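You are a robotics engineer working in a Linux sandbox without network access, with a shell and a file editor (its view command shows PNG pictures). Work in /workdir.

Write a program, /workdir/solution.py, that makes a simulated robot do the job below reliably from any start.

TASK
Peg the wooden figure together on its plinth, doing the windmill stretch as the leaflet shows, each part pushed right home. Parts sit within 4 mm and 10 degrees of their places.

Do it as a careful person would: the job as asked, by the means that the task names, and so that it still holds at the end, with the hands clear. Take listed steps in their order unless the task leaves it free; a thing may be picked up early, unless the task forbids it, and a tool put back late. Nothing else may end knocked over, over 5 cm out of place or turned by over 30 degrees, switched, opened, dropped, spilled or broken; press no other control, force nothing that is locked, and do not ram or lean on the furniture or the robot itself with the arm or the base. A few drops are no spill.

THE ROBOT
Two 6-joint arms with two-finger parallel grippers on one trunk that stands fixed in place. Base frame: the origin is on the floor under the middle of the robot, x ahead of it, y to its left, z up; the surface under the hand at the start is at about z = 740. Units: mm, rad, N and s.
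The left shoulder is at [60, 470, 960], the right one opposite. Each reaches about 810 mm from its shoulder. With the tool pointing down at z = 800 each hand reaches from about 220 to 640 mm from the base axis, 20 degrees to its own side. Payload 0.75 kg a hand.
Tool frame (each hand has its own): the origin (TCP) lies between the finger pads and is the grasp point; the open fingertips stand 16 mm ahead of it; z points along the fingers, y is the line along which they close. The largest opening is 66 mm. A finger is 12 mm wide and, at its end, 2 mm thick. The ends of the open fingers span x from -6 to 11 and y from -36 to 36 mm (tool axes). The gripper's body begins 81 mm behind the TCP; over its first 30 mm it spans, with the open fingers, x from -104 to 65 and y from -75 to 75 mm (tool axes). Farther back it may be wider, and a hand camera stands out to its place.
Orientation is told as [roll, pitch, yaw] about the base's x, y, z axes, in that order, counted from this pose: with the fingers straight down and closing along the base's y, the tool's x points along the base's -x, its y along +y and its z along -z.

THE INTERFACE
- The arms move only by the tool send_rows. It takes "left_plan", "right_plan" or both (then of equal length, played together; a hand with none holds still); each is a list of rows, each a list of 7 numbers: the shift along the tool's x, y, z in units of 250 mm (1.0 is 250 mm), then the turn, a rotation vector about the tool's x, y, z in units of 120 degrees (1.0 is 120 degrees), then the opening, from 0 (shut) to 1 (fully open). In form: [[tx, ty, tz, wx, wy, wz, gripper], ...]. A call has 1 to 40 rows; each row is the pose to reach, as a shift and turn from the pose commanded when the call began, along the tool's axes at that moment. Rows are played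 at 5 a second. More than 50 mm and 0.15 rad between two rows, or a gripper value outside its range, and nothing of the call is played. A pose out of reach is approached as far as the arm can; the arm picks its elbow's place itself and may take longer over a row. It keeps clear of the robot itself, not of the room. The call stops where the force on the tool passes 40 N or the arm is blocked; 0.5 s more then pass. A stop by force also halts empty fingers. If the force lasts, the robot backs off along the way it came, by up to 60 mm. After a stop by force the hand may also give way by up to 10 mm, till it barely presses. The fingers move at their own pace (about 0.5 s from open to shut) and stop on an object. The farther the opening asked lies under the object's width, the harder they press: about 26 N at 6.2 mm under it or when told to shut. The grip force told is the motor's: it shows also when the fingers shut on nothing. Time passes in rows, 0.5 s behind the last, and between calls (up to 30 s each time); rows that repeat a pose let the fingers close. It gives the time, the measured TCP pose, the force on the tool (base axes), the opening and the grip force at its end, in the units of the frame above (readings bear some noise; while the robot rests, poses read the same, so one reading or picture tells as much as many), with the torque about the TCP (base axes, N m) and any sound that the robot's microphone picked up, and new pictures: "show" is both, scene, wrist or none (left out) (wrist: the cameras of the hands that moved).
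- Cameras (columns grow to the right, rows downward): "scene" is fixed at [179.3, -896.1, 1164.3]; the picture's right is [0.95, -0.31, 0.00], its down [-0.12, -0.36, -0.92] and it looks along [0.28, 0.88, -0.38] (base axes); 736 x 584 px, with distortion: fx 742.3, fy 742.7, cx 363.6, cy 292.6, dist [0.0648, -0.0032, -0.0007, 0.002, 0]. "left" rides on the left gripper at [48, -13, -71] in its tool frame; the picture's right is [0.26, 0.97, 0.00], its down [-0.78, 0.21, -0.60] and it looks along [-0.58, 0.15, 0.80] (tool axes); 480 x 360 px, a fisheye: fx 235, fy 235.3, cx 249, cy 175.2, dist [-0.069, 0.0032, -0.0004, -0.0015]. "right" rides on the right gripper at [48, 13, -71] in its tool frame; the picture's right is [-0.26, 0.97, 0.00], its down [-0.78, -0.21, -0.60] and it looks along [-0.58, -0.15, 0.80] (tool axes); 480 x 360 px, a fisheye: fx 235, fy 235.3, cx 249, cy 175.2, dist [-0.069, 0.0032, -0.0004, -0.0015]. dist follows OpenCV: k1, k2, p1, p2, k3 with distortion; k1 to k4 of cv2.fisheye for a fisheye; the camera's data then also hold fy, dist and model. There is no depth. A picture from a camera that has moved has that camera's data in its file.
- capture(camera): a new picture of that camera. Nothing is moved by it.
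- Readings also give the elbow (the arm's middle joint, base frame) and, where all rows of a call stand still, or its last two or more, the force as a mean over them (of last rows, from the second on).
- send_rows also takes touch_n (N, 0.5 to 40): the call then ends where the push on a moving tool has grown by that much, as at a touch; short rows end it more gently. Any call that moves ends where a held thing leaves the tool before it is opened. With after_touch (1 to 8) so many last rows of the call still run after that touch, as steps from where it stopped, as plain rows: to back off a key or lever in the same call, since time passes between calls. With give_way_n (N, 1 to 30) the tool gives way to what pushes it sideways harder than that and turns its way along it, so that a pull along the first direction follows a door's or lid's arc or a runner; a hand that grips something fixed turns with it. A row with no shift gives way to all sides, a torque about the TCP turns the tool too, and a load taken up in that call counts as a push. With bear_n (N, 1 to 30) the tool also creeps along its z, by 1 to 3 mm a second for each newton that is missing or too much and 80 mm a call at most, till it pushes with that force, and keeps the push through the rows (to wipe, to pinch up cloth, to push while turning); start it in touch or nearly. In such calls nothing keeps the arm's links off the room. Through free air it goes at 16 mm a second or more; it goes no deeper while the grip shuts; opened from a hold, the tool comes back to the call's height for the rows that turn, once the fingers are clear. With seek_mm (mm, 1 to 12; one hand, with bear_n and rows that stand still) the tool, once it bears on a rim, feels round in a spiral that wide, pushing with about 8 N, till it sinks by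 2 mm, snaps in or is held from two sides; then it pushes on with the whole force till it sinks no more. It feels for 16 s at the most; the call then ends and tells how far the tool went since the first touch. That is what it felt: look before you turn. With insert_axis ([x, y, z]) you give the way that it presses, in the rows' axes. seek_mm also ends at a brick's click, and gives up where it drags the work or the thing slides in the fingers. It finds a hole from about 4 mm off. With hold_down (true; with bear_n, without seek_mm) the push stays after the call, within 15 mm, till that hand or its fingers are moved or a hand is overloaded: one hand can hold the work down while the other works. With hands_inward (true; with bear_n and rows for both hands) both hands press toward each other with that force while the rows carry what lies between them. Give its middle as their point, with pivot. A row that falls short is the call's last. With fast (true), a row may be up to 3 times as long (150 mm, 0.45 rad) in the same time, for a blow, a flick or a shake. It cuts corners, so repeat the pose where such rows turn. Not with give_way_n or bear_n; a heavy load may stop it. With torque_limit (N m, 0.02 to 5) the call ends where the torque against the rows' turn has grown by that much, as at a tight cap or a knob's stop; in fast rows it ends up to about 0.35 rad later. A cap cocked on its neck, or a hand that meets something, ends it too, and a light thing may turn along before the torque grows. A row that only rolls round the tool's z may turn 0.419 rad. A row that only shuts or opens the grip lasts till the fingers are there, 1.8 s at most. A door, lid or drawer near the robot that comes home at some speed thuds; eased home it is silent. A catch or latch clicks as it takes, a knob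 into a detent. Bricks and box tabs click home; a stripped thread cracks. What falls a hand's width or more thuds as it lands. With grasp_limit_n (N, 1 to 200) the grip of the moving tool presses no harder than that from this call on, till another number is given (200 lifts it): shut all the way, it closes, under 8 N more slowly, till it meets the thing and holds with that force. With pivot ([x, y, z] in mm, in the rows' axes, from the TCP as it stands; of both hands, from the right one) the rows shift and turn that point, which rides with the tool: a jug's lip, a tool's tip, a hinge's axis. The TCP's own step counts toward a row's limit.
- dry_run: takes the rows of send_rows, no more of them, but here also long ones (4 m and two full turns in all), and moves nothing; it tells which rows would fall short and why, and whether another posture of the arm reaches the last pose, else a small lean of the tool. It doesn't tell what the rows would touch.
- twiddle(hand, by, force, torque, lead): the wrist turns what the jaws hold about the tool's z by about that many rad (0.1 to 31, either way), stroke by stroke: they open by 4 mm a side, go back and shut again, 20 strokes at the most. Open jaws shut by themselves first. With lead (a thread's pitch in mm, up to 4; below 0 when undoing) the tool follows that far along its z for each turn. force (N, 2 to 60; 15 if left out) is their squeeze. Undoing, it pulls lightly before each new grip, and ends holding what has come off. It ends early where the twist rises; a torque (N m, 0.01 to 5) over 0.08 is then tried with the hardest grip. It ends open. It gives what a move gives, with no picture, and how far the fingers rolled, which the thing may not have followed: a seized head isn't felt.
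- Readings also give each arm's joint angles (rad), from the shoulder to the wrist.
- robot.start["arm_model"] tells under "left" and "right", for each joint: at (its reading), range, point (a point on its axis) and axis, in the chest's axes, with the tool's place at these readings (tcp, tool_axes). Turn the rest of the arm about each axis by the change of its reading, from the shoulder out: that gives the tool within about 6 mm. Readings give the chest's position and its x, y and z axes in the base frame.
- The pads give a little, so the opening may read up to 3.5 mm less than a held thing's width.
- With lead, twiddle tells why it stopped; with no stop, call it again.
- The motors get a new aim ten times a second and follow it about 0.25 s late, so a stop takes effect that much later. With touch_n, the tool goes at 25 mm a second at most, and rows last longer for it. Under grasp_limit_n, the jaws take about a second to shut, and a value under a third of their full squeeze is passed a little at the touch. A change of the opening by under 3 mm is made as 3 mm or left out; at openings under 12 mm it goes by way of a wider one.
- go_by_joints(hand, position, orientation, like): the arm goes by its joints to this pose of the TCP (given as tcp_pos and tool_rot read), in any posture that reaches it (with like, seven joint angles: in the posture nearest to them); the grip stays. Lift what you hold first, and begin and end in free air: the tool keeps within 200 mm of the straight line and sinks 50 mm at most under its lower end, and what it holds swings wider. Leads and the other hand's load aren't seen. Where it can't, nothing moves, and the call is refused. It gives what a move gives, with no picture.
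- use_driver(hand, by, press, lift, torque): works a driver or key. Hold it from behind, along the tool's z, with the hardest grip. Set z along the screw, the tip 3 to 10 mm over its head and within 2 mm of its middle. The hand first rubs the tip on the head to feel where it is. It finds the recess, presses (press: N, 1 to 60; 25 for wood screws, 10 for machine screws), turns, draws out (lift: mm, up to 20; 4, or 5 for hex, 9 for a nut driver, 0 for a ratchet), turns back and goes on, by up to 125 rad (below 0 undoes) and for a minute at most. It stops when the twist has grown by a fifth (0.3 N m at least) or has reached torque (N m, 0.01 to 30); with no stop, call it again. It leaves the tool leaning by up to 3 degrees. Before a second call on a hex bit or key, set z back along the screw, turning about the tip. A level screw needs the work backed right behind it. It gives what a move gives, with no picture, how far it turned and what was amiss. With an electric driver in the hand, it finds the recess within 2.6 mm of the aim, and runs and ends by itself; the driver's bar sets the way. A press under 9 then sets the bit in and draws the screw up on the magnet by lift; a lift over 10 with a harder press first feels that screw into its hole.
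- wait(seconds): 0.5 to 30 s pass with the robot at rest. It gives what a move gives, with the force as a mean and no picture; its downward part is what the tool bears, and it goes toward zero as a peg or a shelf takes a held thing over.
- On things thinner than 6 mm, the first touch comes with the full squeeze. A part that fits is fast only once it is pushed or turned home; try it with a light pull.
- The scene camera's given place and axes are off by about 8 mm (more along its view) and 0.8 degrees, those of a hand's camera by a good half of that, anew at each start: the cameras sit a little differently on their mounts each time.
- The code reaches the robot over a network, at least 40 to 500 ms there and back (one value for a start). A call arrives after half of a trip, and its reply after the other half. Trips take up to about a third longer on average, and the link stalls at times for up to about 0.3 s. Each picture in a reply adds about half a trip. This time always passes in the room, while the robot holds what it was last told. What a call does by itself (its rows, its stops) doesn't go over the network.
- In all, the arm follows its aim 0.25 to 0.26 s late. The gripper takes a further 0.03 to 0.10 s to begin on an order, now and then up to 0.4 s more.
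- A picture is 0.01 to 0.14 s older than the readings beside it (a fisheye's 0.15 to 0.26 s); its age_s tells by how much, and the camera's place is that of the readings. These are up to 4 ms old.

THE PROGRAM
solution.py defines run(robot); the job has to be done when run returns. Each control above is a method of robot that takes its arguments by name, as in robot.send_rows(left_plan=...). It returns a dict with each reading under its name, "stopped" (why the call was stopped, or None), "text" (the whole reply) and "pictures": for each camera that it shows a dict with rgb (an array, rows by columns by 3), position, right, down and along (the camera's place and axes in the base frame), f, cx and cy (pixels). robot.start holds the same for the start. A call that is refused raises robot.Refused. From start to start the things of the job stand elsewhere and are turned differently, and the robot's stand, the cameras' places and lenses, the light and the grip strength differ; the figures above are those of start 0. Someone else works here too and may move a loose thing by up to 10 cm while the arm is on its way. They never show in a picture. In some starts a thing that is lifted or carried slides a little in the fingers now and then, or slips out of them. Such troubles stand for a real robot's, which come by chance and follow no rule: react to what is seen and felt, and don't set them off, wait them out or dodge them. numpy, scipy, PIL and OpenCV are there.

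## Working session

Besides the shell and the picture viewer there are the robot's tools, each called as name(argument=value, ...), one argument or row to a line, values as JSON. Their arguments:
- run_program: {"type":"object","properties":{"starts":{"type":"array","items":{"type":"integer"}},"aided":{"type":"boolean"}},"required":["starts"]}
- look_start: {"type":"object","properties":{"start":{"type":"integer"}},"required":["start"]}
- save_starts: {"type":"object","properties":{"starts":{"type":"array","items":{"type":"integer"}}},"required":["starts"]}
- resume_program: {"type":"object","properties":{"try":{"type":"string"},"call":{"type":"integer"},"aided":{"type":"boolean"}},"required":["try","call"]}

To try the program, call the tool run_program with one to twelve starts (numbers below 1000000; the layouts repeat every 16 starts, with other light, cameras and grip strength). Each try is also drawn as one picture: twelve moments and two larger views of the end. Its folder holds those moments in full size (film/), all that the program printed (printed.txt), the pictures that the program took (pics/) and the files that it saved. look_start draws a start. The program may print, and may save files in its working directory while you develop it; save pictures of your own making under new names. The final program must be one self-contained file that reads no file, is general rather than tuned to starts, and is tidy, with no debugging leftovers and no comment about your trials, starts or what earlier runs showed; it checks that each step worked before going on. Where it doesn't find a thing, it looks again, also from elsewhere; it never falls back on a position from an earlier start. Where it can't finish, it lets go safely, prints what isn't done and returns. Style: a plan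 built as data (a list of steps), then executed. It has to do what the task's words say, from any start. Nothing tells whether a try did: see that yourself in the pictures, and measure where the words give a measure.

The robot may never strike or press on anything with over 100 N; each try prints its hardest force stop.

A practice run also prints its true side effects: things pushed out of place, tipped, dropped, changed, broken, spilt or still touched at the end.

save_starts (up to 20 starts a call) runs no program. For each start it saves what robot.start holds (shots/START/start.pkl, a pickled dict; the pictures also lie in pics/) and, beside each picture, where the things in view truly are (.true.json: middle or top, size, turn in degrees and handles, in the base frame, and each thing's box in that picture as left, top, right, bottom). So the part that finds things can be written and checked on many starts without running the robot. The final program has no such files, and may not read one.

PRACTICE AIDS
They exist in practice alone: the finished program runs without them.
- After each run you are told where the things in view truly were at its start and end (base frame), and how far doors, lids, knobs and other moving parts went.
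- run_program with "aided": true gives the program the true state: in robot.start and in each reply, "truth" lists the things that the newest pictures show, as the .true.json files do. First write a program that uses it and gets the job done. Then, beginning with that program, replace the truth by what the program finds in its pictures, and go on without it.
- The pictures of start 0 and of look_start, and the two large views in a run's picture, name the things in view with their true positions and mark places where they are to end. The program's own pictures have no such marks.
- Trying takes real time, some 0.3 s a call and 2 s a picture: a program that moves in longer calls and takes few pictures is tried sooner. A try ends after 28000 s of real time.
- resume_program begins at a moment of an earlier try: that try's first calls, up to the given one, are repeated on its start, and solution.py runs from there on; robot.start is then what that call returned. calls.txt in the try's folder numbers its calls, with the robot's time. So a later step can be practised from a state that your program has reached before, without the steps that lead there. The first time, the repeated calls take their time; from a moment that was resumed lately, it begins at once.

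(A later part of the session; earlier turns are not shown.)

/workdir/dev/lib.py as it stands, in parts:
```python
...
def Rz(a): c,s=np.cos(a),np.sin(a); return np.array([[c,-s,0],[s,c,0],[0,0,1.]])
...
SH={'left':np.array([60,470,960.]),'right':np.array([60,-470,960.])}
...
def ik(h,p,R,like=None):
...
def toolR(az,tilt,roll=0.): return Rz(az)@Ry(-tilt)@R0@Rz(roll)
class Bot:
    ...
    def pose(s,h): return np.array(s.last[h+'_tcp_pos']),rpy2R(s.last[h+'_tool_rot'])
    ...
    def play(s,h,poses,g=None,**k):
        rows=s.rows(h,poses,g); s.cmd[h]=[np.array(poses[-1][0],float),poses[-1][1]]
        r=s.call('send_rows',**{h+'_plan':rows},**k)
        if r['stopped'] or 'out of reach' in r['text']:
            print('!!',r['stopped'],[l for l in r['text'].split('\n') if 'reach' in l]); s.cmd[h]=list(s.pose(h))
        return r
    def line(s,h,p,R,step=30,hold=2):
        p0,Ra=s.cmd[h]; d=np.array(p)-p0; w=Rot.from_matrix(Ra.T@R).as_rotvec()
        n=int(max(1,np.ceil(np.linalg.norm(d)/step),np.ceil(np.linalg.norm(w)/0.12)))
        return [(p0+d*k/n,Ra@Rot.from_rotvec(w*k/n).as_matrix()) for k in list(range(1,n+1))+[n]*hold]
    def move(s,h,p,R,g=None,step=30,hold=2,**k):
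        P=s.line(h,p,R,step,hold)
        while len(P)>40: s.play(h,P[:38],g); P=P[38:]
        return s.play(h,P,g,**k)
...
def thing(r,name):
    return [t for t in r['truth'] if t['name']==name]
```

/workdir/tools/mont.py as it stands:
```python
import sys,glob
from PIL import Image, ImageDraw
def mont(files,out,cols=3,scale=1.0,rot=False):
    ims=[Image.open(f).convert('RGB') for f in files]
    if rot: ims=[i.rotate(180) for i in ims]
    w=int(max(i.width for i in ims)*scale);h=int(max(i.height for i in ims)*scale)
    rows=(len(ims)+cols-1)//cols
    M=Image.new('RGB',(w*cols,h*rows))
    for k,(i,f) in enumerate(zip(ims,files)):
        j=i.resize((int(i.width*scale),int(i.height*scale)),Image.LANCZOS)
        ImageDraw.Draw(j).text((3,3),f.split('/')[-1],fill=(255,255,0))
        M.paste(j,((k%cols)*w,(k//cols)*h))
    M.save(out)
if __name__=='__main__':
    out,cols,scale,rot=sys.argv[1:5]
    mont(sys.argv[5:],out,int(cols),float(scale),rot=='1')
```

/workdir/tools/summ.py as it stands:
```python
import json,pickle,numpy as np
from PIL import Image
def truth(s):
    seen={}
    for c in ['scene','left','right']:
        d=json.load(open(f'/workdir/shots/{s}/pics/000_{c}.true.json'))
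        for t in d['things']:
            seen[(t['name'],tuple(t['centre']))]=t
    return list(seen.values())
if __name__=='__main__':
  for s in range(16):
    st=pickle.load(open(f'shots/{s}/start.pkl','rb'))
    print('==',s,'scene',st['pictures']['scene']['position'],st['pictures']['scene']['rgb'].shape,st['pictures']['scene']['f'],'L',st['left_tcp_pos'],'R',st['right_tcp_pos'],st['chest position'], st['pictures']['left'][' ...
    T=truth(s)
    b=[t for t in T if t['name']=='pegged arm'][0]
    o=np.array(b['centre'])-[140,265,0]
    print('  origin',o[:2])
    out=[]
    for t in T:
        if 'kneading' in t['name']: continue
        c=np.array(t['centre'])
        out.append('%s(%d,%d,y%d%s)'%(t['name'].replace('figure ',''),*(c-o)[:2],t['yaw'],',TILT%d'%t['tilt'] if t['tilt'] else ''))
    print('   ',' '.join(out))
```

View /workdir/view/a.png

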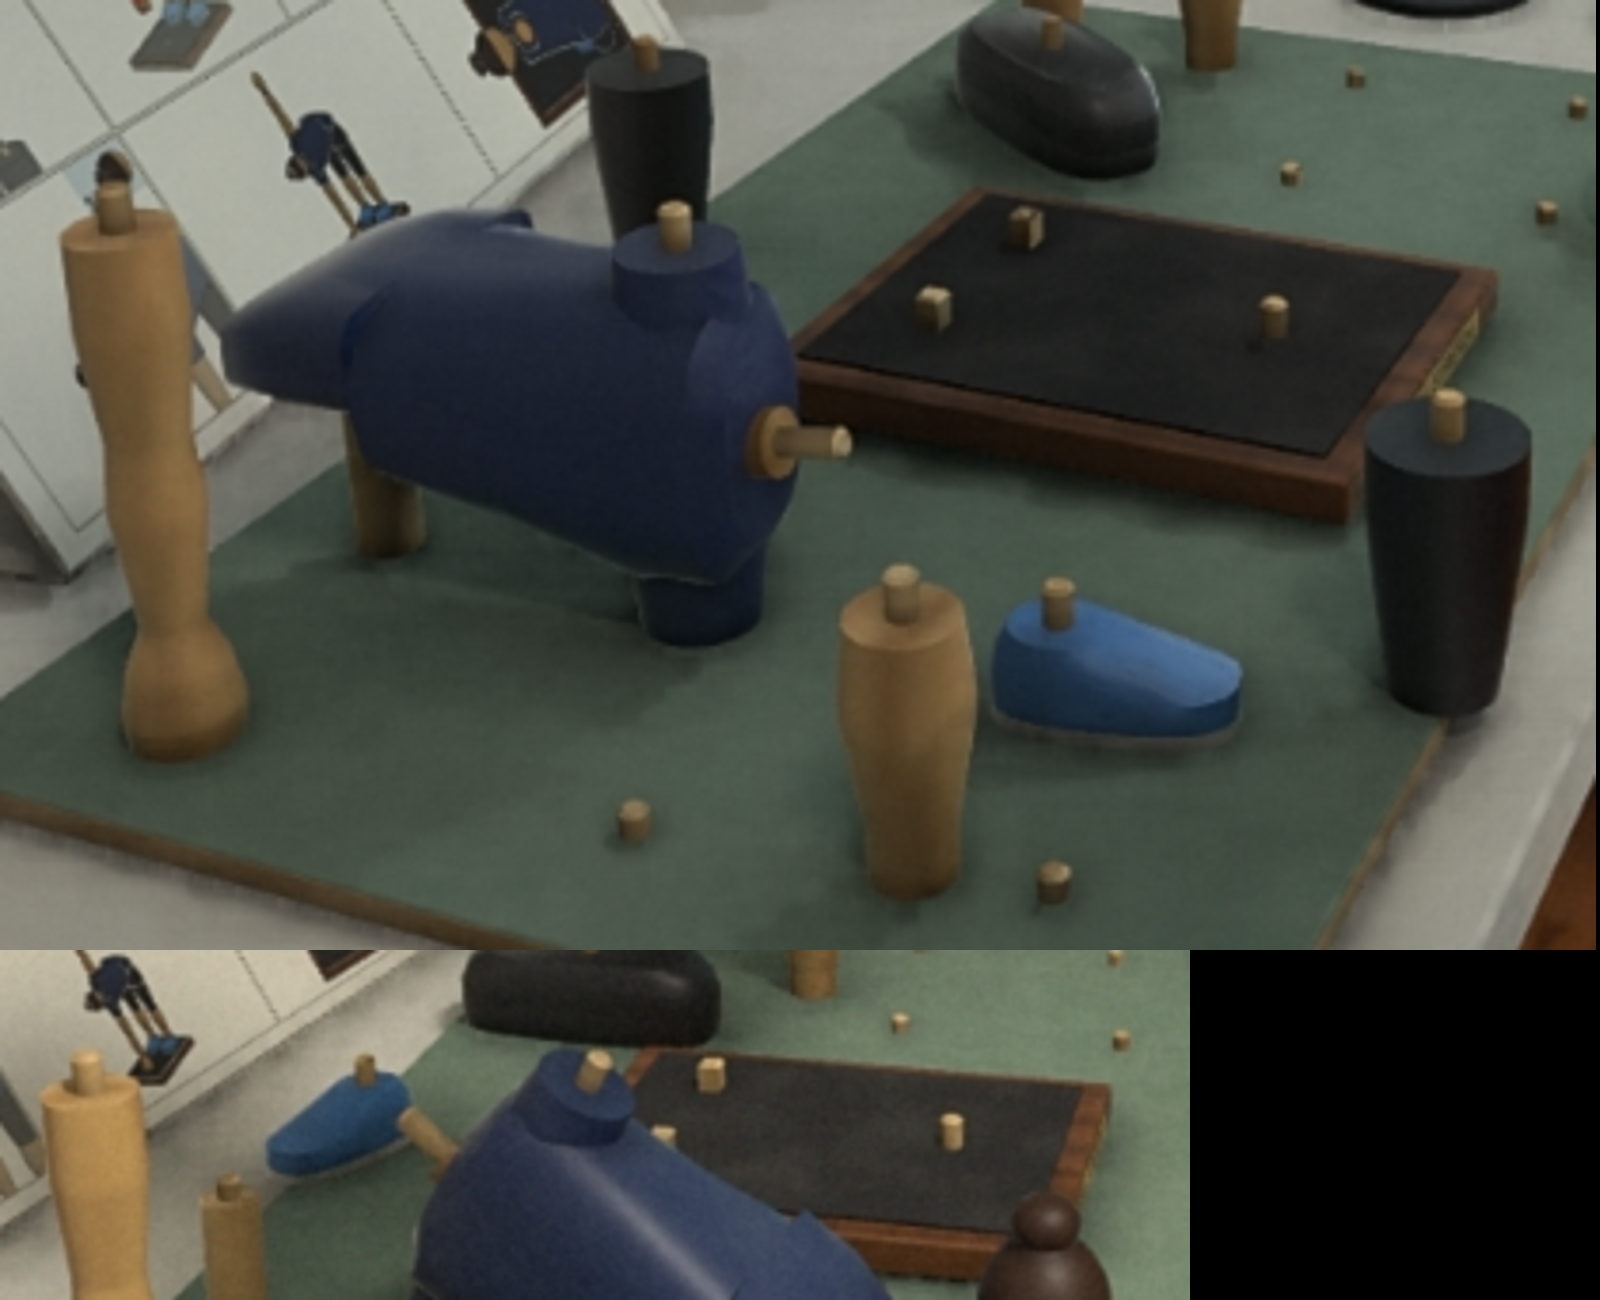

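View /workdir/view/b.png

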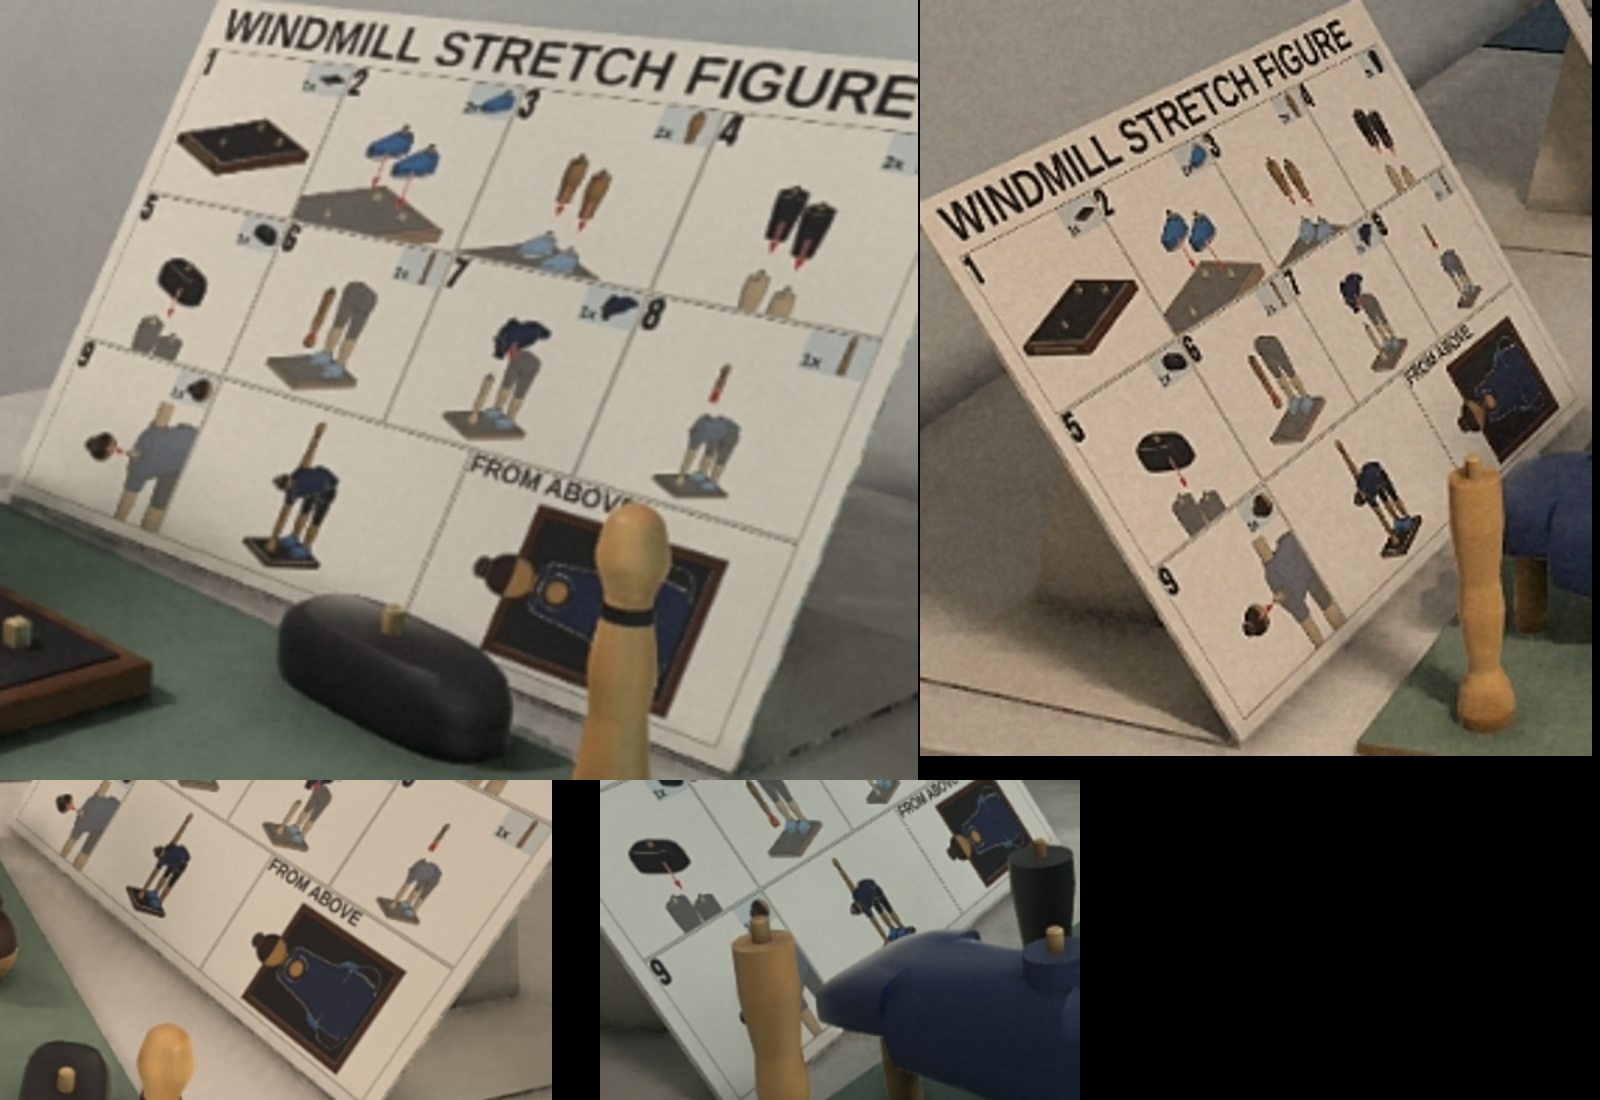

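```bash
cd /workdir
cat > dev/geom.py <<'E'
import numpy as np
import cv2
from scipy import ndimage
from scipy.spatial.transform import Rotation


# ---------------------------------------------------------------- frames

def unit(v):
    v = np.asarray(v, float)
    return v / np.maximum(np.linalg.norm(v, axis=-1, keepdims=True), 1e-12)


def turn(vector):
    return cv2.Rodrigues(np.asarray(vector, float))[0]


def turn_of(R):
    return Rotation.from_matrix(R[:3, :3]).as_rotvec()


def rot_x(a):
    c, s = np.cos(a), np.sin(a)
    return np.array([[1, 0, 0], [0, c, -s], [0, s, c]])


def rot_y(a):
    c, s = np.cos(a), np.sin(a)
    return np.array([[c, 0, s], [0, 1, 0], [-s, 0, c]])


def rot_z(a):
    c, s = np.cos(a), np.sin(a)
    return np.array([[c, -s, 0], [s, c, 0], [0, 0, 1]])


def frame(p=(0, 0, 0), R=np.eye(3)):
    T = np.eye(4)
    T[:3, :3], T[:3, 3] = R, p
    return T


def inverse(T):
    return frame(-T[:3, :3].T @ T[:3, 3], T[:3, :3].T)


def carry(T, points):
    return np.asarray(points, float) @ T[:3, :3].T + T[:3, 3]


def nudged(T, step):
    """T shifted by step[:3] and turned about its own origin by step[3:], in outer axes."""
    return frame(T[:3, 3] + step[:3], turn(step[3:]) @ T[:3, :3])


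def gap(T, S):
    """The step that nudges S into T."""
    return np.r_[T[:3, 3] - S[:3, 3], turn_of(T[:3, :3] @ S[:3, :3].T)]


# ---------------------------------------------------------------- shapes

GREEN, WHITE, WOOD, BLACK, BLUE, NAVY, BROWN, HAIR = range(8)


def oval(a, b, power=2.0, at=(0, 0), count=32):
    t = np.arange(count) * 2 * np.pi / count
    c, s = np.cos(t), np.sin(t)
    r = (np.abs(c) ** power + np.abs(s) ** power) ** (-1 / power)
    return np.c_[at[0] + a * r * c, at[1] + b * r * s]


def oblong(a, b, at=(0, 0)):
    return np.array([[a, b], [-a, b], [-a, -b], [a, -b]], float) + at


class Loft:
    """A solid through flat outlines stacked along the z of its own frame."""

    def __init__(self, levels, outlines, colours, place=np.eye(4)):
        self.levels, self.outlines = np.array(levels, float), np.array(outlines, float)
        self.colours = np.broadcast_to(colours, len(levels) - 1)
        self.place = place


def lathe(profile, colours, place=np.eye(4), count=32):
    return Loft([z for z, _ in profile], [oval(r, r, count=count) for _, r in profile], colours, place)


def block(a, b, low, high, colour, at=(0, 0)):
    return Loft([low, high], [oblong(a, b, at)] * 2, colour)


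def spread(a, b, spacing, counts=None):
    """Points along the segments a-b, and the segment that each belongs to."""
    n = np.maximum(1, np.round(np.linalg.norm(b - a, axis=1) / spacing)).astype(int) if counts is None else counts
    index = np.repeat(np.arange(len(a)), n)
    t = (np.arange(len(index)) - np.repeat(np.cumsum(n) - n, n) + 0.5) / n[index]
    return a[index] + (b - a)[index] * t[:, None], index, n


class Shape:
    """A union of lofts, as edge samples (for outlines), skin samples and a distance grid."""

    def __init__(self, lofts, spacing=2.0, cell=1.0, like=None):
        self.lofts, self.spacing, self.cell = lofts, spacing, cell
        a, b, normals, colours = (np.concatenate(x) for x in zip(*map(self._edges, lofts)))
        self.points, index, self.counts = spread(a, b, spacing, like and like.counts)
        self.normals, self.colours, self.tangents = normals[index], colours[index], unit(b - a)[index]
        self.low, self.high = a.min(0), a.max(0)
        self.centre = (self.low + self.high) / 2
        self.radius = np.linalg.norm(a - self.centre, axis=1).max()
        self._grid = None

    @staticmethod
    def _edges(loft):
        m, k = loft.outlines.shape[:2]
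        ring = np.dstack([loft.outlines, np.repeat(loft.levels[:, None], k, 1)])
        after = np.roll(ring, -1, 1)
        side = unit(np.cross(after[1:] - ring[:-1], ring[1:] - after[:-1]))
        cap = np.tile([0, 0, 1.0], (1, k, 1))
        faces = np.concatenate([-cap, side, cap])
        paint = np.repeat(np.r_[loft.colours[0], loft.colours, loft.colours[-1]][:, None], k, 1)
        a = np.concatenate([ring, ring[:-1]]).reshape(-1, 3)
        b = np.concatenate([after, ring[1:]]).reshape(-1, 3)
        normals = np.stack([np.concatenate([faces[:-1], np.roll(side, 1, 1)]),
                            np.concatenate([faces[1:], side])], 2).reshape(-1, 2, 3)
        colours = np.stack([np.concatenate([paint[:-1], paint[1:-1]]),
                            np.concatenate([paint[1:], paint[1:-1]])], 2).reshape(-1, 2)
        return carry(loft.place, a), carry(loft.place, b), normals @ loft.place[:3, :3].T, colours

    def _build_grid(self):
        self.corner = self.low - 12 * self.cell
        size = np.ceil((self.high - self.low) / self.cell).astype(int) + 25
        solid = np.zeros(size, bool)
        cells = np.indices(size, np.float32).reshape(3, -1).T * self.cell + self.corner
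        for loft in self.lofts:
            p = carry(inverse(loft.place), cells)
            flat = loft.outlines.reshape(-1, 2)
            near = np.flatnonzero((p[:, 2] >= loft.levels[0]) & (p[:, 2] <= loft.levels[-1])
                                  & (p[:, :2] >= flat.min(0)).all(1) & (p[:, :2] <= flat.max(0)).all(1))
            p, inside = p[near], np.ones(len(near), bool)
            corners = loft.outlines.transpose(1, 2, 0)
            x0, y0 = (np.interp(p[:, 2], loft.levels, c) for c in corners[-1])
            for corner in corners:
                x1, y1 = (np.interp(p[:, 2], loft.levels, c) for c in corner)
                inside &= (x1 - x0) * (p[:, 1] - y0) >= (y1 - y0) * (p[:, 0] - x0)
                x0, y0 = x1, y1
            solid.flat[near[inside]] = True
        out, within = ndimage.distance_transform_edt(~solid), ndimage.distance_transform_edt(solid)
        self._grid = (np.where(solid, 0.5 - within, out - 0.5) * self.cell).astype(np.float32)

    def distance(self, points):
        """Signed distance of points (own frame) from the surface; rough when far outside."""
        if self._grid is None:
            self._build_grid()
        at = (points - self.corner) / self.cell
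        held = np.clip(at, 0, np.array(self._grid.shape) - 1)
        i = np.rint(held).astype(int)
        return self._grid[i[..., 0], i[..., 1], i[..., 2]] + np.linalg.norm(at - held, axis=-1) * self.cell * 0.7

    def hides(self, points, eye, depth=0.4):
        """Which points (own frame) this shape hides from the eye."""
        ray = eye - points
        length = np.linalg.norm(ray, axis=1)
        ray = ray / length[:, None]
        with np.errstate(divide='ignore', invalid='ignore'):
            t0, t1 = (self.low - points) / ray, (self.high - points) / ray
        enter = np.maximum(np.nanmax(np.minimum(t0, t1), 1), 1.5 * self.cell)
        leave = np.minimum(np.nanmin(np.maximum(t0, t1), 1), length)
        hidden = np.zeros(len(points), bool)
        live = np.flatnonzero(enter < leave)
        t = enter[live]
        while len(live):
            d = self.distance(points[live] + ray[live] * t[:, None])
            hit = d < -depth * self.cell
            hidden[live[hit]] = True
            t = t + np.maximum(d, 1.5 * self.cell)
            go_on = ~hit & (t < leave[live])
            live, t = live[go_on], t[go_on]
        return hidden

    def outline(self, eye):
        """Edge samples that show as an outline or a change of colour from the eye (own frame).

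        Gives their indices, the way across each edge, and the colours behind and beyond it (-1: anything).
        """
        ray = unit(eye - self.points)
        facing = np.einsum('nij,nj->ni', self.normals, ray)
        rim = facing[:, 0] * facing[:, 1] < 0
        seam = (facing > 0.12).all(1) & (self.colours[:, 0] != self.colours[:, 1])
        i = np.flatnonzero(rim | seam)
        facing, normals, rim = facing[i], self.normals[i], rim[i]
        across = unit(np.cross(self.tangents[i], ray[i]))
        outward = np.einsum('nij,ni->nj', normals, np.abs(facing[:, ::-1]))
        onward = np.cross(normals[:, 1], self.tangents[i])
        across *= np.sign(np.einsum('ni,ni->n', across, np.where(rim[:, None], outward, onward)))[:, None]
        behind = np.where(rim & (facing[:, 1] > 0), self.colours[i, 1], self.colours[i, 0])
        return i, across, behind, np.where(rim, -1, self.colours[i, 1])
E
cat > dev/cam.py <<'E'
from geom import *


class View:
    """A picture with its lens and the camera's frame (x right, y down, z along)."""

    def __init__(self, picture):
        self.rgb = np.asarray(picture['rgb'])
        self.fisheye = picture.get('model') == 'fisheye'
        self.focal = np.array([picture['f'], picture.get('fy', picture['f'])], float)
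        self.middle = np.array([picture['cx'], picture['cy']], float)
        self.dist = np.r_[picture.get('dist', []), np.zeros(5)]
        u, _, vt = np.linalg.svd(np.column_stack([picture[k] for k in ('right', 'down', 'along')]))
        self.told = frame(picture['position'], u @ vt)
        self.pose = self.told.copy()

    def lens(self, p):
        x, y, z = p[..., 0], p[..., 1], p[..., 2]
        k = self.dist
        if self.fisheye:
            r = np.maximum(np.hypot(x, y), 1e-9)
            t = np.minimum(np.arctan2(r, z), 1.6)
            s = t * t
            scale = t * (1 + s * (k[0] + s * (k[1] + s * (k[2] + s * k[3])))) / r
            u, v = x * scale, y * scale
        else:
            z = np.maximum(z, 1e-3)
            x, y = np.clip(x / z, -1.5, 1.5), np.clip(y / z, -1.5, 1.5)
            s = x * x + y * y
            scale = 1 + s * (k[0] + s * (k[1] + s * k[4]))
            u = x * scale + 2 * k[2] * x * y + k[3] * (s + 2 * x * x)
            v = y * scale + k[2] * (s + 2 * y * y) + 2 * k[3] * x * y
        return np.stack([u, v], -1) * self.focal + self.middle

    def project(self, points):
        return self.lens((points - self.pose[:3, 3]) @ self.pose[:3, :3])

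    def rays(self, pixels):
        K = np.array([[self.focal[0], 0, self.middle[0]], [0, self.focal[1], self.middle[1]], [0, 0, 1]])
        pixels = np.asarray(pixels, float).reshape(-1, 1, 2)
        if self.fisheye:
            flat = cv2.fisheye.undistortPoints(pixels, K, self.dist[:4])
        else:
            flat = cv2.undistortPoints(pixels, K, self.dist[:5])
        return unit(np.c_[flat[:, 0], np.ones(len(flat))]) @ self.pose[:3, :3].T
E
cat > tools/ortho.py <<'E'
import sys; sys.path.insert(0,'/workdir/dev'); sys.path.insert(0,'/workdir/tools')
from cam import *
import pickle
from summ import truth
def plane(v,o,ex,ey,xr,yr,s):
    X,Y=np.meshgrid(np.arange(xr[0],xr[1],1/s),np.arange(yr[1],yr[0],-1/s))
    uv=v.project(np.array(o)+X[...,None]*np.array(ex)+Y[...,None]*np.array(ey)).astype(np.float32)
    return cv2.remap(v.rgb,uv[...,0],uv[...,1],cv2.INTER_CUBIC)
def origin(s):
    b=[t for t in truth(s%16) if t['name']=='pegged arm'][0]
    return np.array(b['centre'])-[140,265,821]
def save(f,im): cv2.imwrite(f,im[...,::-1])
E
python3 - <<'E'
import sys; sys.path.insert(0,'/workdir/tools')
from ortho import *
L=pickle.load(open('runs/004_start1/log.pkl','rb'))
o=origin(1)
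ims=[]
vs=[View(r['pictures']['right']) for n,k,r,c in L if 'right' in r['pictures']]
for v in [View(L[0][2]['pictures']['scene'])]+[vs[i] for i in (0,3,4,5,10,11,12)]:
    im=plane(v,o+[0,0,749],[0,-1,0],[1,0,0],(-350,350),(-190,240),1.1)
    cv2.rectangle(im,(55,int(45*1.1)),(715,int(385*1.1)),(255,0,255),1)
    cv2.rectangle(im,(int(275*1.1),int(145*1.1)),(int(425*1.1),int(335*1.1)),(255,0,255),1)
    ims.append(im)
save('view/a.png',np.vstack([np.hstack(ims[i:i+2]) for i in (0,2,4)]))
E
```

```text
(no output)
```

View /workdir/view/a.png

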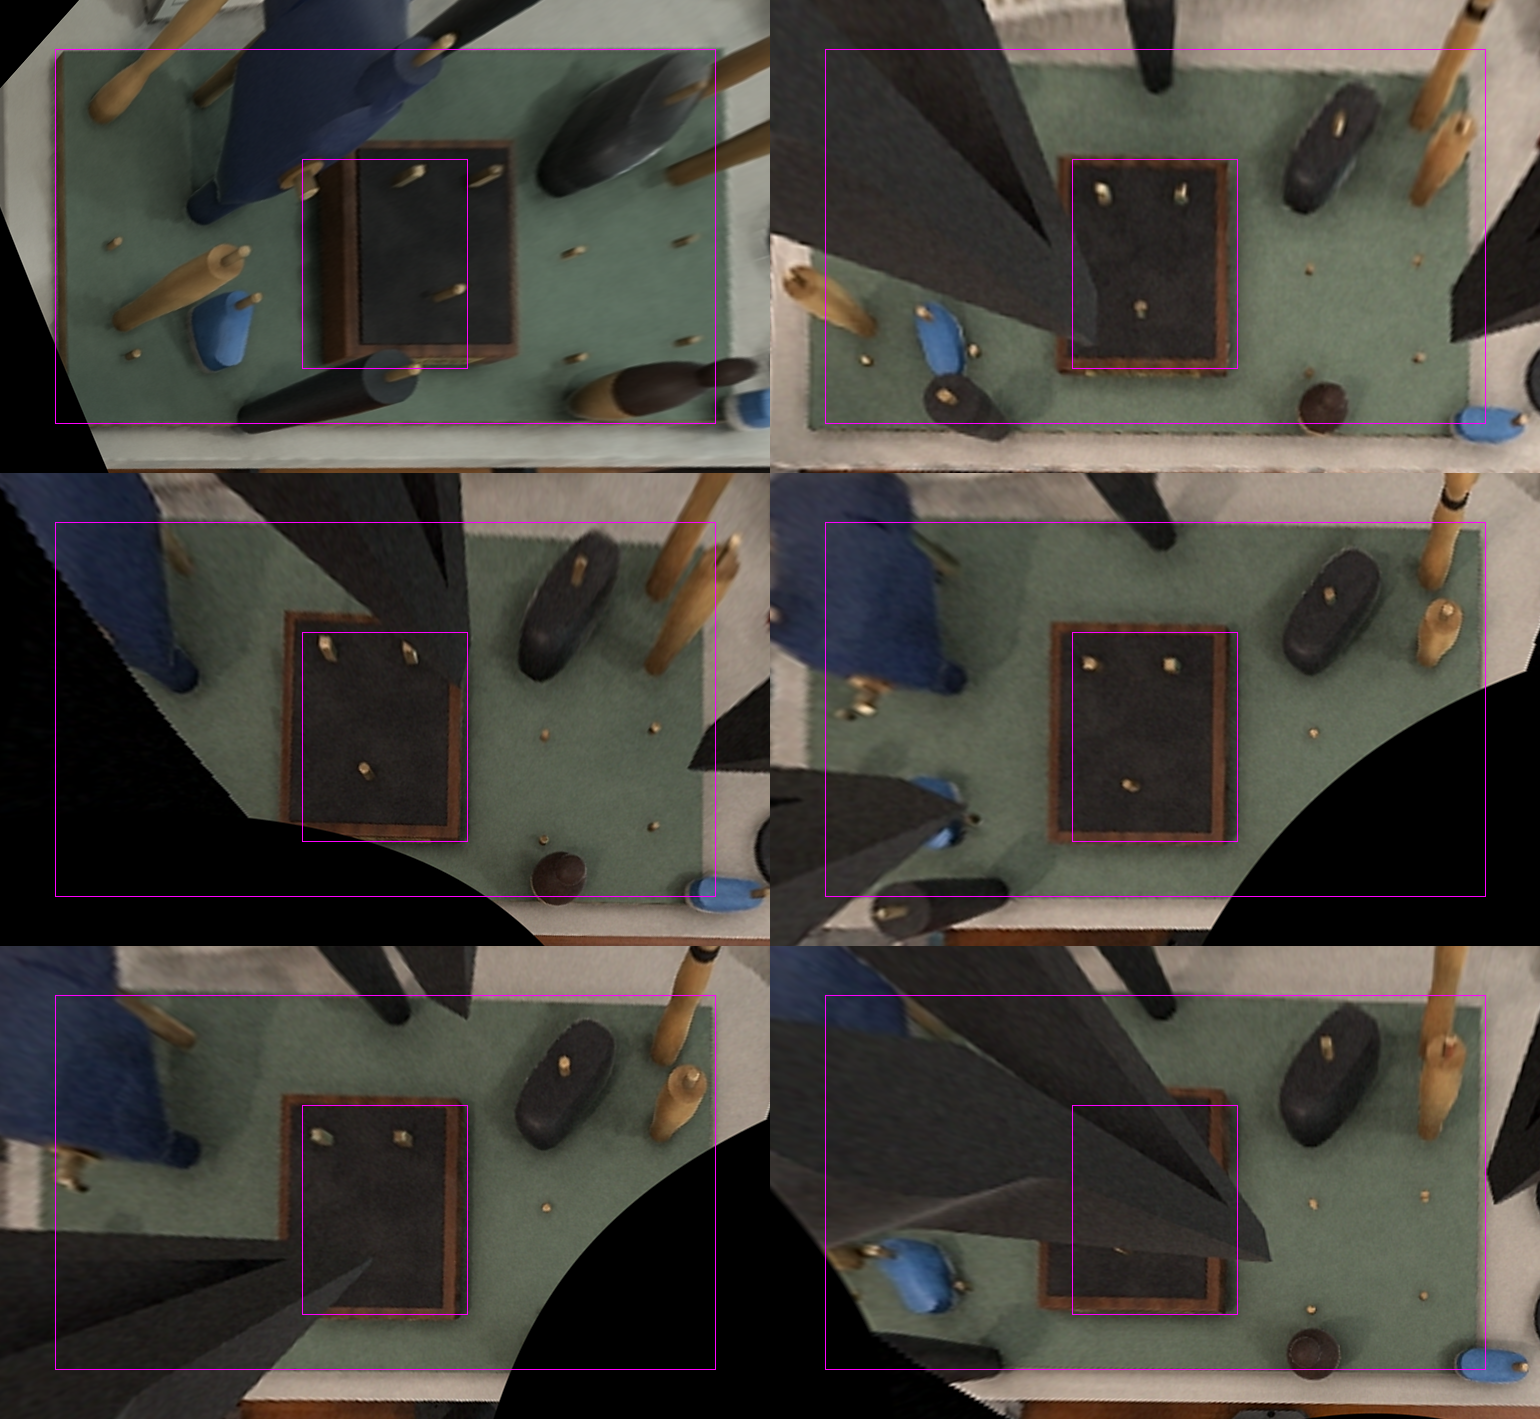

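```bash
cd /workdir; cat >> dev/lib.py <<'E'
def boxcloud(x,y,z,s=12):
    g=[np.linspace(a,b,max(2,int(abs(b-a)/s)+1)) for a,b in (x,y,z)]
    return np.stack(np.meshgrid(*g),-1).reshape(-1,3)
CLOUD=np.vstack([boxcloud((-6,11),(33,37),(-10,16)),boxcloud((-6,11),(-37,-33),(-10,16)),boxcloud((-15,15),(33,60),(-81,-15)),boxcloud((-15,15),(-60,-33),(-81,-15)),
  boxcloud((-35,35),(-75,75),(-111,-81),15),boxcloud((35,68),(-30,30),(-105,-65),15),boxcloud((-104,-35),(-25,25),(-140,-85),15),boxcloud((-30,30),(-30,30),(-210,-111),20)])
def clearance(p,R,T,o):
    P=CLOUD@R.T+p; d=(P[:,2]-749).min()
    for t in T:
        if t['name'] in('figure kit board','figure leaflet'): continue
        Q=(P-t['centre'])@Rz(np.radians(t['yaw'])); s=np.array(t['size'])/2
        if t['tilt']: s=np.array([s[0],max(s[1:]),(t['foot_top_z'][1]-t['foot_top_z'][0])/2])+5
        d=min(d,np.linalg.norm(np.maximum(np.abs(Q)-s,0),axis=1).min())
    d=min(d,((o[0]+205+0.55*(P[:,2]-740)-P[:,0])*.87).min())
    return d
E
cat > solution.py <<'E'
import sys; sys.path.insert(0,'/workdir/dev')
from lib import *
def run(robot):
    b=Bot(robot); rng=np.random.default_rng(1); T=b.last['truth']
    o=np.array(thing(b.last,'pegged arm')[0]['centre'])-[140,265,821]
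    T=T+[dict(name='weighted plinth',centre=o+[0,0,763],size=[150,190,29],yaw=-90,tilt=0),dict(name='post',centre=o+[150,175,782],size=[24,24,68],yaw=-90,tilt=0)]
    b.move('left',[300,450,1050],toolR(0,0))
    for h,other,park in (('right','left',None),('left','right',[300,-500,1050])):
        if park:
            p,R=b.cmd[other]; b.move(other,[p[0],p[1],1000],R); b.move(other,park,toolR(0,0))
        for t in T:
          if not any(k in t['name'] for k in('figure s','figure t','figure h','shoe','arm','hip','plinth')): continue
          c=np.array(t['centre'])
          if (h=='left')!=(c[1]>o[1]+60) and 'trunk' not in t['name']: continue
          for rep in range(5 if 'trunk' in t['name'] else 3 if any(k in t['name'] for k in('shoe','hip','plinth')) else 2):
            for it in range(1500):
                az0=np.arctan2(*(c-SH[h])[1::-1])
                R=toolR(az0+rng.uniform(-1.5,1.5),rng.uniform(-0.2,.9) if it>500 or rep==1 else rng.uniform(.5,.9),rng.uniform(-.3,.3))
                d=np.array([-rng.uniform(.2,1.),rng.uniform(-.15,.15),.8]); d/=np.linalg.norm(d)
                dist=(105+it*.04)+max(t['size'])*.25
                p=c-R@(d*dist)-R@[48,13 if h=='right' else -13,-71]
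                if clearance(p,R,T,o)<22: continue
                p0,Ra=b.cmd[h]; up0=np.array([p0[0]-15,p0[1],max(p0[2],945)]); up=np.array([p[0]-25,p[1],max(p[2],945)])
                P=[];keep=b.cmd[h]
                for pp,RR in ((up0,Ra),(up,R),(p,R)):
                    P+=b.line(h,pp,RR,hold=0); b.cmd[h]=[pp,RR]
                b.cmd[h]=keep; q=b.q(h); ok=True
                for pp,RR in P:
                    qq=ik(h,pp,RR,q)
                    if qq is None or qq[2]<.4 or qq[4]<0.2 or qq[4]>2.1 or abs(qq[5])>2.9 or qq[1]>1.15 or clearance(pp,RR,T,o)<20: ok=False;break
                    q=qq
                if not ok: continue
                P+=[P[-1]]*3
                while len(P)>40: b.play(h,P[:30]); P=P[30:]
                b.play(h,P,show='wrist'); print(len(b.log)-1,h,t['name'],it); break
    b.save()
E
```

```text
(no output)
```

run_program(
  starts=[1,2,14,15],
  aided=true,
)

```text
start 1: the program ran to its end; ended at 146 s after 26 calls; force stops 0; side effects: none; picture: runs/005_start1/film.png
truly, at the start (base frame, mm): toy shoe middle [440.0, 51.0, 766.0], turned -77.0 degrees; toy shoe middle [373.0, -437.0, 764.0], turned 177.0 degrees; figure shin middle [458.0, 124.0, 787.0], turned 134.0 degrees; figure shin middle [588.0, -378.0, 787.0], turned 146.0 degrees; figure thigh middle [369.0, 9.0, 789.0], turned -180.0 degrees; figure thigh middle [692.0, -135.0, 789.0], turned 75.0 degrees; hip block middle [617.0, -291.0, 771.0], turned -36.0 degrees; pegged arm middle [650.0, 140.0, 821.0], turned -90.0 degrees; figure trunk middle [598.0, 50.0, 807.0], turned -90.0 degrees; wristband arm middle [660.0, -380.0, 813.0], turned -90.0 degrees; figure head middle [380.0, -282.0, 780.0], turned -76.0 degrees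; weighted plinth middle [510.0, -125.0, 763.0], turned -90.0 degrees; figure kit board middle [535.0, -125.0, 778.0], turned -90.0 degrees
truly, at the end (base frame, mm): toy shoe middle [440.0, 51.0, 766.0], turned -77.0 degrees; toy shoe middle [373.0, -437.0, 764.0], turned 177.0 degrees; figure shin middle [458.0, 124.0, 787.0], turned 134.0 degrees; figure shin middle [588.0, -378.0, 787.0], turned 146.0 degrees; figure thigh middle [369.0, 9.0, 789.0], turned -180.0 degrees; figure thigh middle [652.0, -84.0, 789.0], turned 73.0 degrees; hip block middle [617.0, -291.0, 771.0], turned -36.0 degrees; pegged arm middle [650.0, 140.0, 821.0], turned -90.0 degrees; figure trunk middle [598.0, 50.0, 807.0], turned -90.0 degrees; wristband arm middle [660.0, -380.0, 813.0], turned -90.0 degrees; figure head middle [380.0, -282.0, 780.0], turned -76.0 degrees; figure kit board middle [535.0, -125.0, 778.0], turned -90.0 degrees; weighted plinth middle [510.0, -125.0, 763.0], turned -90.0 degrees; kneading disc middle [420.0, -525.0, 751.0], turned -90.0 degrees; massage knob middle [391.0, -620.0, 753.0], turned 90.0 degrees; massage knob middle [391.0, -680.0, 753.0], turned 90.0 degrees
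2 right toy shoe 627
3 right toy shoe 500
4 right toy shoe 587
5 right figure shin 119
6 right figure shin 9
7 right figure thigh 212
8 right figure thigh 442
9 right hip block 370
10 right hip block 250
!! None ['right hand out of reach, approached as far as the arm can: row 2 (row 2: the arm is stretched; short by 9.0 mm and 0.0 rad)']
13 left toy shoe 560
14 left toy shoe 326
15 left toy shoe 568
16 left figure shin 176
17 left figure shin 1
18 left figure thigh 276
19 left figure thigh 72
20 left pegged arm 1
21 left pegged arm 0
22 left figure trunk 961
23 left figure trunk 1070
24 left figure trunk 1028
25 left figure trunk 1038
26 left figure trunk 1134

start 2: the program ran to its end; ended at 200 s after 42 calls; force stops 0; side effects: none; picture: runs/005_start2/film.png
truly, at the start (base frame, mm): toy shoe middle [361.0, -4.0, 766.0], turned 36.0 degrees; toy shoe middle [276.0, -243.0, 766.0], turned -169.0 degrees; figure shin middle [503.0, 110.0, 787.0], turned 5.0 degrees; figure shin middle [337.0, -311.0, 787.0], turned 165.0 degrees; figure thigh middle [392.0, 118.0, 789.0], turned 145.0 degrees; figure thigh middle [424.0, -465.0, 789.0], turned -139.0 degrees; hip block middle [549.0, -339.0, 771.0], turned -111.0 degrees; pegged arm middle [550.0, 90.0, 821.0], turned -90.0 degrees; figure trunk middle [498.0, 0.0, 807.0], turned -90.0 degrees; wristband arm middle [560.0, -430.0, 813.0], turned -90.0 degrees; figure head middle [549.0, -166.0, 780.0], turned 129.0 degrees; weighted plinth middle [410.0, -175.0, 763.0], turned -90.0 degrees; figure kit board middle [435.0, -175.0, 778.0], turned -90.0 degrees; kneading disc middle [438.0, -575.0, 751.0], turned -90.0 degrees; kneading disc middle [320.0, -575.0, 751.0], turned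 -90.0 degrees; figure leaflet middle [767.0, -112.0, 873.0], turned -78.0 degrees
truly, at the end (base frame, mm): toy shoe middle [361.0, -4.0, 766.0], turned 36.0 degrees; toy shoe middle [276.0, -243.0, 766.0], turned -169.0 degrees; figure shin middle [503.0, 110.0, 787.0], turned 5.0 degrees; figure shin middle [337.0, -311.0, 787.0], turned 165.0 degrees; figure thigh middle [392.0, 118.0, 789.0], turned 145.0 degrees; figure thigh middle [424.0, -465.0, 789.0], turned -139.0 degrees; hip block middle [549.0, -339.0, 771.0], turned -111.0 degrees; pegged arm middle [550.0, 90.0, 821.0], turned -90.0 degrees; figure trunk middle [498.0, 0.0, 807.0], turned -90.0 degrees; wristband arm middle [560.0, -430.0, 813.0], turned -90.0 degrees; figure head middle [549.0, -166.0, 780.0], turned 129.0 degrees; weighted plinth middle [410.0, -175.0, 763.0], turned -90.0 degrees; figure kit board middle [435.0, -175.0, 778.0], turned -90.0 degrees; kneading disc middle [320.0, -575.0, 751.0], turned -90.0 degrees; massage knob middle [291.0, -670.0, 753.0], turned 90.0 degrees; kneading disc middle [438.0, -575.0, 751.0], turned -90.0 degrees
2 right toy shoe 444
3 right toy shoe 278
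4 right toy shoe 523
5 right figure shin 215
6 right figure shin 1
7 right figure thigh 305
8 right figure thigh 69
9 right hip block 457
10 right hip block 158
11 right hip block 335
12 right figure trunk 651
13 right figure trunk 436
14 right figure trunk 548
15 right figure trunk 552
16 right figure trunk 563
17 right wristband arm 7
18 right wristband arm 4
19 right figure head 585
20 right figure head 565
21 right weighted plinth 39
22 right weighted plinth 1
23 right weighted plinth 10
24 right weighted plinth 2
25 right weighted plinth 1
26 right weighted plinth 98
29 left toy shoe 346
30 left toy shoe 509
31 left toy shoe 341
32 left figure shin 303
33 left figure shin 388
34 left figure thigh 142
35 left figure thigh 132
36 left pegged arm 120
37 left pegged arm 82
38 left figure trunk 1052
39 left figure trunk 856
40 left figure trunk 1187
41 left figure trunk 972
42 left figure trunk 1064

start 14: the program ran to its end; ended at 194 s after 39 calls; force stops 0; side effects: none; picture: runs/005_start14/film.png
truly, at the start (base frame, mm): toy shoe middle [596.0, -109.0, 766.0], turned 155.0 degrees; toy shoe middle [277.0, -402.0, 766.0], turned 13.0 degrees; figure shin middle [367.0, 165.0, 787.0], turned 112.0 degrees; figure shin middle [462.0, -313.0, 787.0], turned -81.0 degrees; figure thigh middle [478.0, 150.0, 789.0], turned -25.0 degrees; figure thigh middle [374.0, -492.0, 759.0], turned -7.0 degrees; hip block middle [545.0, -255.0, 771.0], turned -2.0 degrees; pegged arm middle [550.0, 140.0, 821.0], turned -90.0 degrees; figure trunk middle [439.0, 34.0, 789.0], turned 84.0 degrees; wristband arm middle [560.0, -380.0, 813.0], turned -90.0 degrees; figure head middle [312.0, 3.0, 780.0], turned -52.0 degrees; weighted plinth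 middle [410.0, -125.0, 763.0], turned -90.0 degrees; figure kit board middle [435.0, -125.0, 778.0], turned -90.0 degrees
truly, at the end (base frame, mm): toy shoe middle [596.0, -109.0, 766.0], turned 155.0 degrees; toy shoe middle [277.0, -402.0, 766.0], turned 13.0 degrees; figure shin middle [367.0, 165.0, 787.0], turned 112.0 degrees; figure shin middle [462.0, -313.0, 787.0], turned -81.0 degrees; figure thigh middle [478.0, 150.0, 789.0], turned -25.0 degrees; figure thigh middle [374.0, -492.0, 759.0], turned -7.0 degrees; hip block middle [545.0, -255.0, 771.0], turned -2.0 degrees; pegged arm middle [550.0, 140.0, 821.0], turned -90.0 degrees; figure trunk middle [439.0, 34.0, 789.0], turned 84.0 degrees; wristband arm middle [560.0, -380.0, 813.0], turned -90.0 degrees; figure head middle [312.0, 3.0, 780.0], turned -52.0 degrees; weighted plinth middle [410.0, -125.0, 763.0], turned -90.0 degrees; figure kit board middle [435.0, -125.0, 778.0], turned -90.0 degrees; kneading disc middle [319.0, -526.0, 751.0], turned -91.0 degrees; massage knob middle [291.0, -620.0, 753.0], turned 90.0 degrees; kneading disc middle [439.0, -525.0, 751.0], turned -90.0 degrees
2 right toy shoe 444
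3 right toy shoe 510
4 right toy shoe 477
5 right toy shoe 230
6 right toy shoe 275
7 right toy shoe 374
8 right figure shin 90
9 right figure shin 27
10 right figure thigh 657
11 right figure thigh 662
12 right hip block 505
13 right hip block 255
14 right hip block 235
15 right figure trunk 671
16 right figure trunk 915
17 right figure trunk 776
18 right figure trunk 852
19 right figure trunk 778
20 right wristband arm 6
21 right wristband arm 2
22 right weighted plinth 3
23 right weighted plinth 0
24 right weighted plinth 42
25 right weighted plinth 45
26 right weighted plinth 1
27 right weighted plinth 22
30 left figure shin 141
31 left figure shin 46
32 left figure thigh 435
33 left figure thigh 164
34 left pegged arm 6
35 left pegged arm 1
36 left figure trunk 1414
37 left figure trunk 1384
38 left figure head 534
39 left figure head 481

start 15: the program ran to its end; ended at 199 s after 42 calls; force stops 0; side effects: none; picture: runs/005_start15/film.png
truly, at the start (base frame, mm): toy shoe middle [360.0, 94.0, 766.0], turned 5.0 degrees; toy shoe middle [423.0, -417.0, 766.0], turned -2.0 degrees; figure shin middle [435.0, 32.0, 787.0], turned -92.0 degrees; figure shin middle [331.0, -168.0, 787.0], turned -113.0 degrees; figure thigh middle [651.0, 137.0, 789.0], turned -89.0 degrees; figure thigh middle [405.0, -240.0, 789.0], turned -163.0 degrees; hip block middle [536.0, -274.0, 771.0], turned 87.0 degrees; pegged arm middle [600.0, 140.0, 821.0], turned -90.0 degrees; figure trunk middle [548.0, 50.0, 807.0], turned -90.0 degrees; wristband arm middle [610.0, -380.0, 813.0], turned -90.0 degrees; figure head middle [623.0, -127.0, 780.0], turned -10.0 degrees; weighted plinth middle [460.0, -125.0, 763.0], turned -90.0 degrees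; figure kit board middle [485.0, -125.0, 778.0], turned -90.0 degrees; kneading disc middle [370.0, -525.0, 751.0], turned -90.0 degrees; kneading disc middle [488.0, -525.0, 751.0], turned -90.0 degrees
truly, at the end (base frame, mm): toy shoe middle [360.0, 94.0, 766.0], turned 5.0 degrees; toy shoe middle [423.0, -417.0, 766.0], turned -2.0 degrees; figure shin middle [435.0, 32.0, 787.0], turned -92.0 degrees; figure shin middle [331.0, -168.0, 787.0], turned -113.0 degrees; figure thigh middle [651.0, 137.0, 789.0], turned -89.0 degrees; figure thigh middle [405.0, -240.0, 789.0], turned -163.0 degrees; hip block middle [536.0, -274.0, 771.0], turned 87.0 degrees; pegged arm middle [600.0, 140.0, 821.0], turned -90.0 degrees; figure trunk middle [548.0, 50.0, 807.0], turned -90.0 degrees; wristband arm middle [610.0, -380.0, 813.0], turned -90.0 degrees; figure head middle [623.0, -127.0, 780.0], turned -10.0 degrees; figure kit board middle [485.0, -125.0, 778.0], turned -90.0 degrees; weighted plinth middle [460.0, -125.0, 763.0], turned -90.0 degrees; kneading disc middle [370.0, -525.0, 751.0], turned -90.0 degrees; massage knob middle [341.0, -620.0, 753.0], turned 90.0 degrees; massage knob middle [341.0, -680.0, 753.0], turned 90.0 degrees
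2 right toy shoe 342
3 right toy shoe 292
4 right toy shoe 447
5 right figure shin 164
6 right figure shin 21
7 right figure thigh 286
8 right figure thigh 153
9 right hip block 408
10 right hip block 194
11 right hip block 372
12 right figure trunk 775
13 right figure trunk 582
14 right figure trunk 501
15 right figure trunk 747
16 right figure trunk 883
17 right wristband arm 4
18 right wristband arm 6
19 right figure head 697
20 right figure head 662
21 right weighted plinth 88
22 right weighted plinth 3
23 right weighted plinth 29
24 right weighted plinth 18
25 right weighted plinth 0
26 right weighted plinth 20
29 left toy shoe 335
30 left toy shoe 355
31 left toy shoe 404
32 left figure shin 67
33 left figure shin 200
34 left figure thigh 971
35 left figure thigh 888
36 left pegged arm 3
37 left pegged arm 4
38 left figure trunk 1001
39 left figure trunk 858
40 left figure trunk 896
41 left figure trunk 1043
42 left figure trunk 984
```

```bash
cd /workdir; cat >> tools/ortho.py <<'E'
def load(run):
    return pickle.load(open(f'/workdir/runs/{run}/log.pkl','rb'))
def grid(ims,cols,labels=None):
    h=max(i.shape[0] for i in ims); w=max(i.shape[1] for i in ims); rows=(len(ims)+cols-1)//cols
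    M=np.zeros((rows*h,cols*w,3),np.uint8)
    for k,i in enumerate(ims):
        y,x=(k//cols)*h,(k%cols)*w
        M[y:y+i.shape[0],x:x+i.shape[1]]=i
        if labels: cv2.putText(M,str(labels[k]),(x+3,y+14),0,0.5,(255,255,0),1)
    return M
E
python3 - <<'E'
import sys; sys.path.insert(0,'/workdir/tools')
from ortho import *
L=load('005_start2')
ks=[2,5,7,9,10,12,13,17,19,21,29,36,38,39,40,42]
save('view/a.png',grid([cv2.resize(list(L[k][2]['pictures'].values())[0]['rgb'][::-1,::-1],None,fx=.85,fy=.85,interpolation=cv2.INTER_AREA) for k in ks],4,ks))
E
```

```text
(no output)
```

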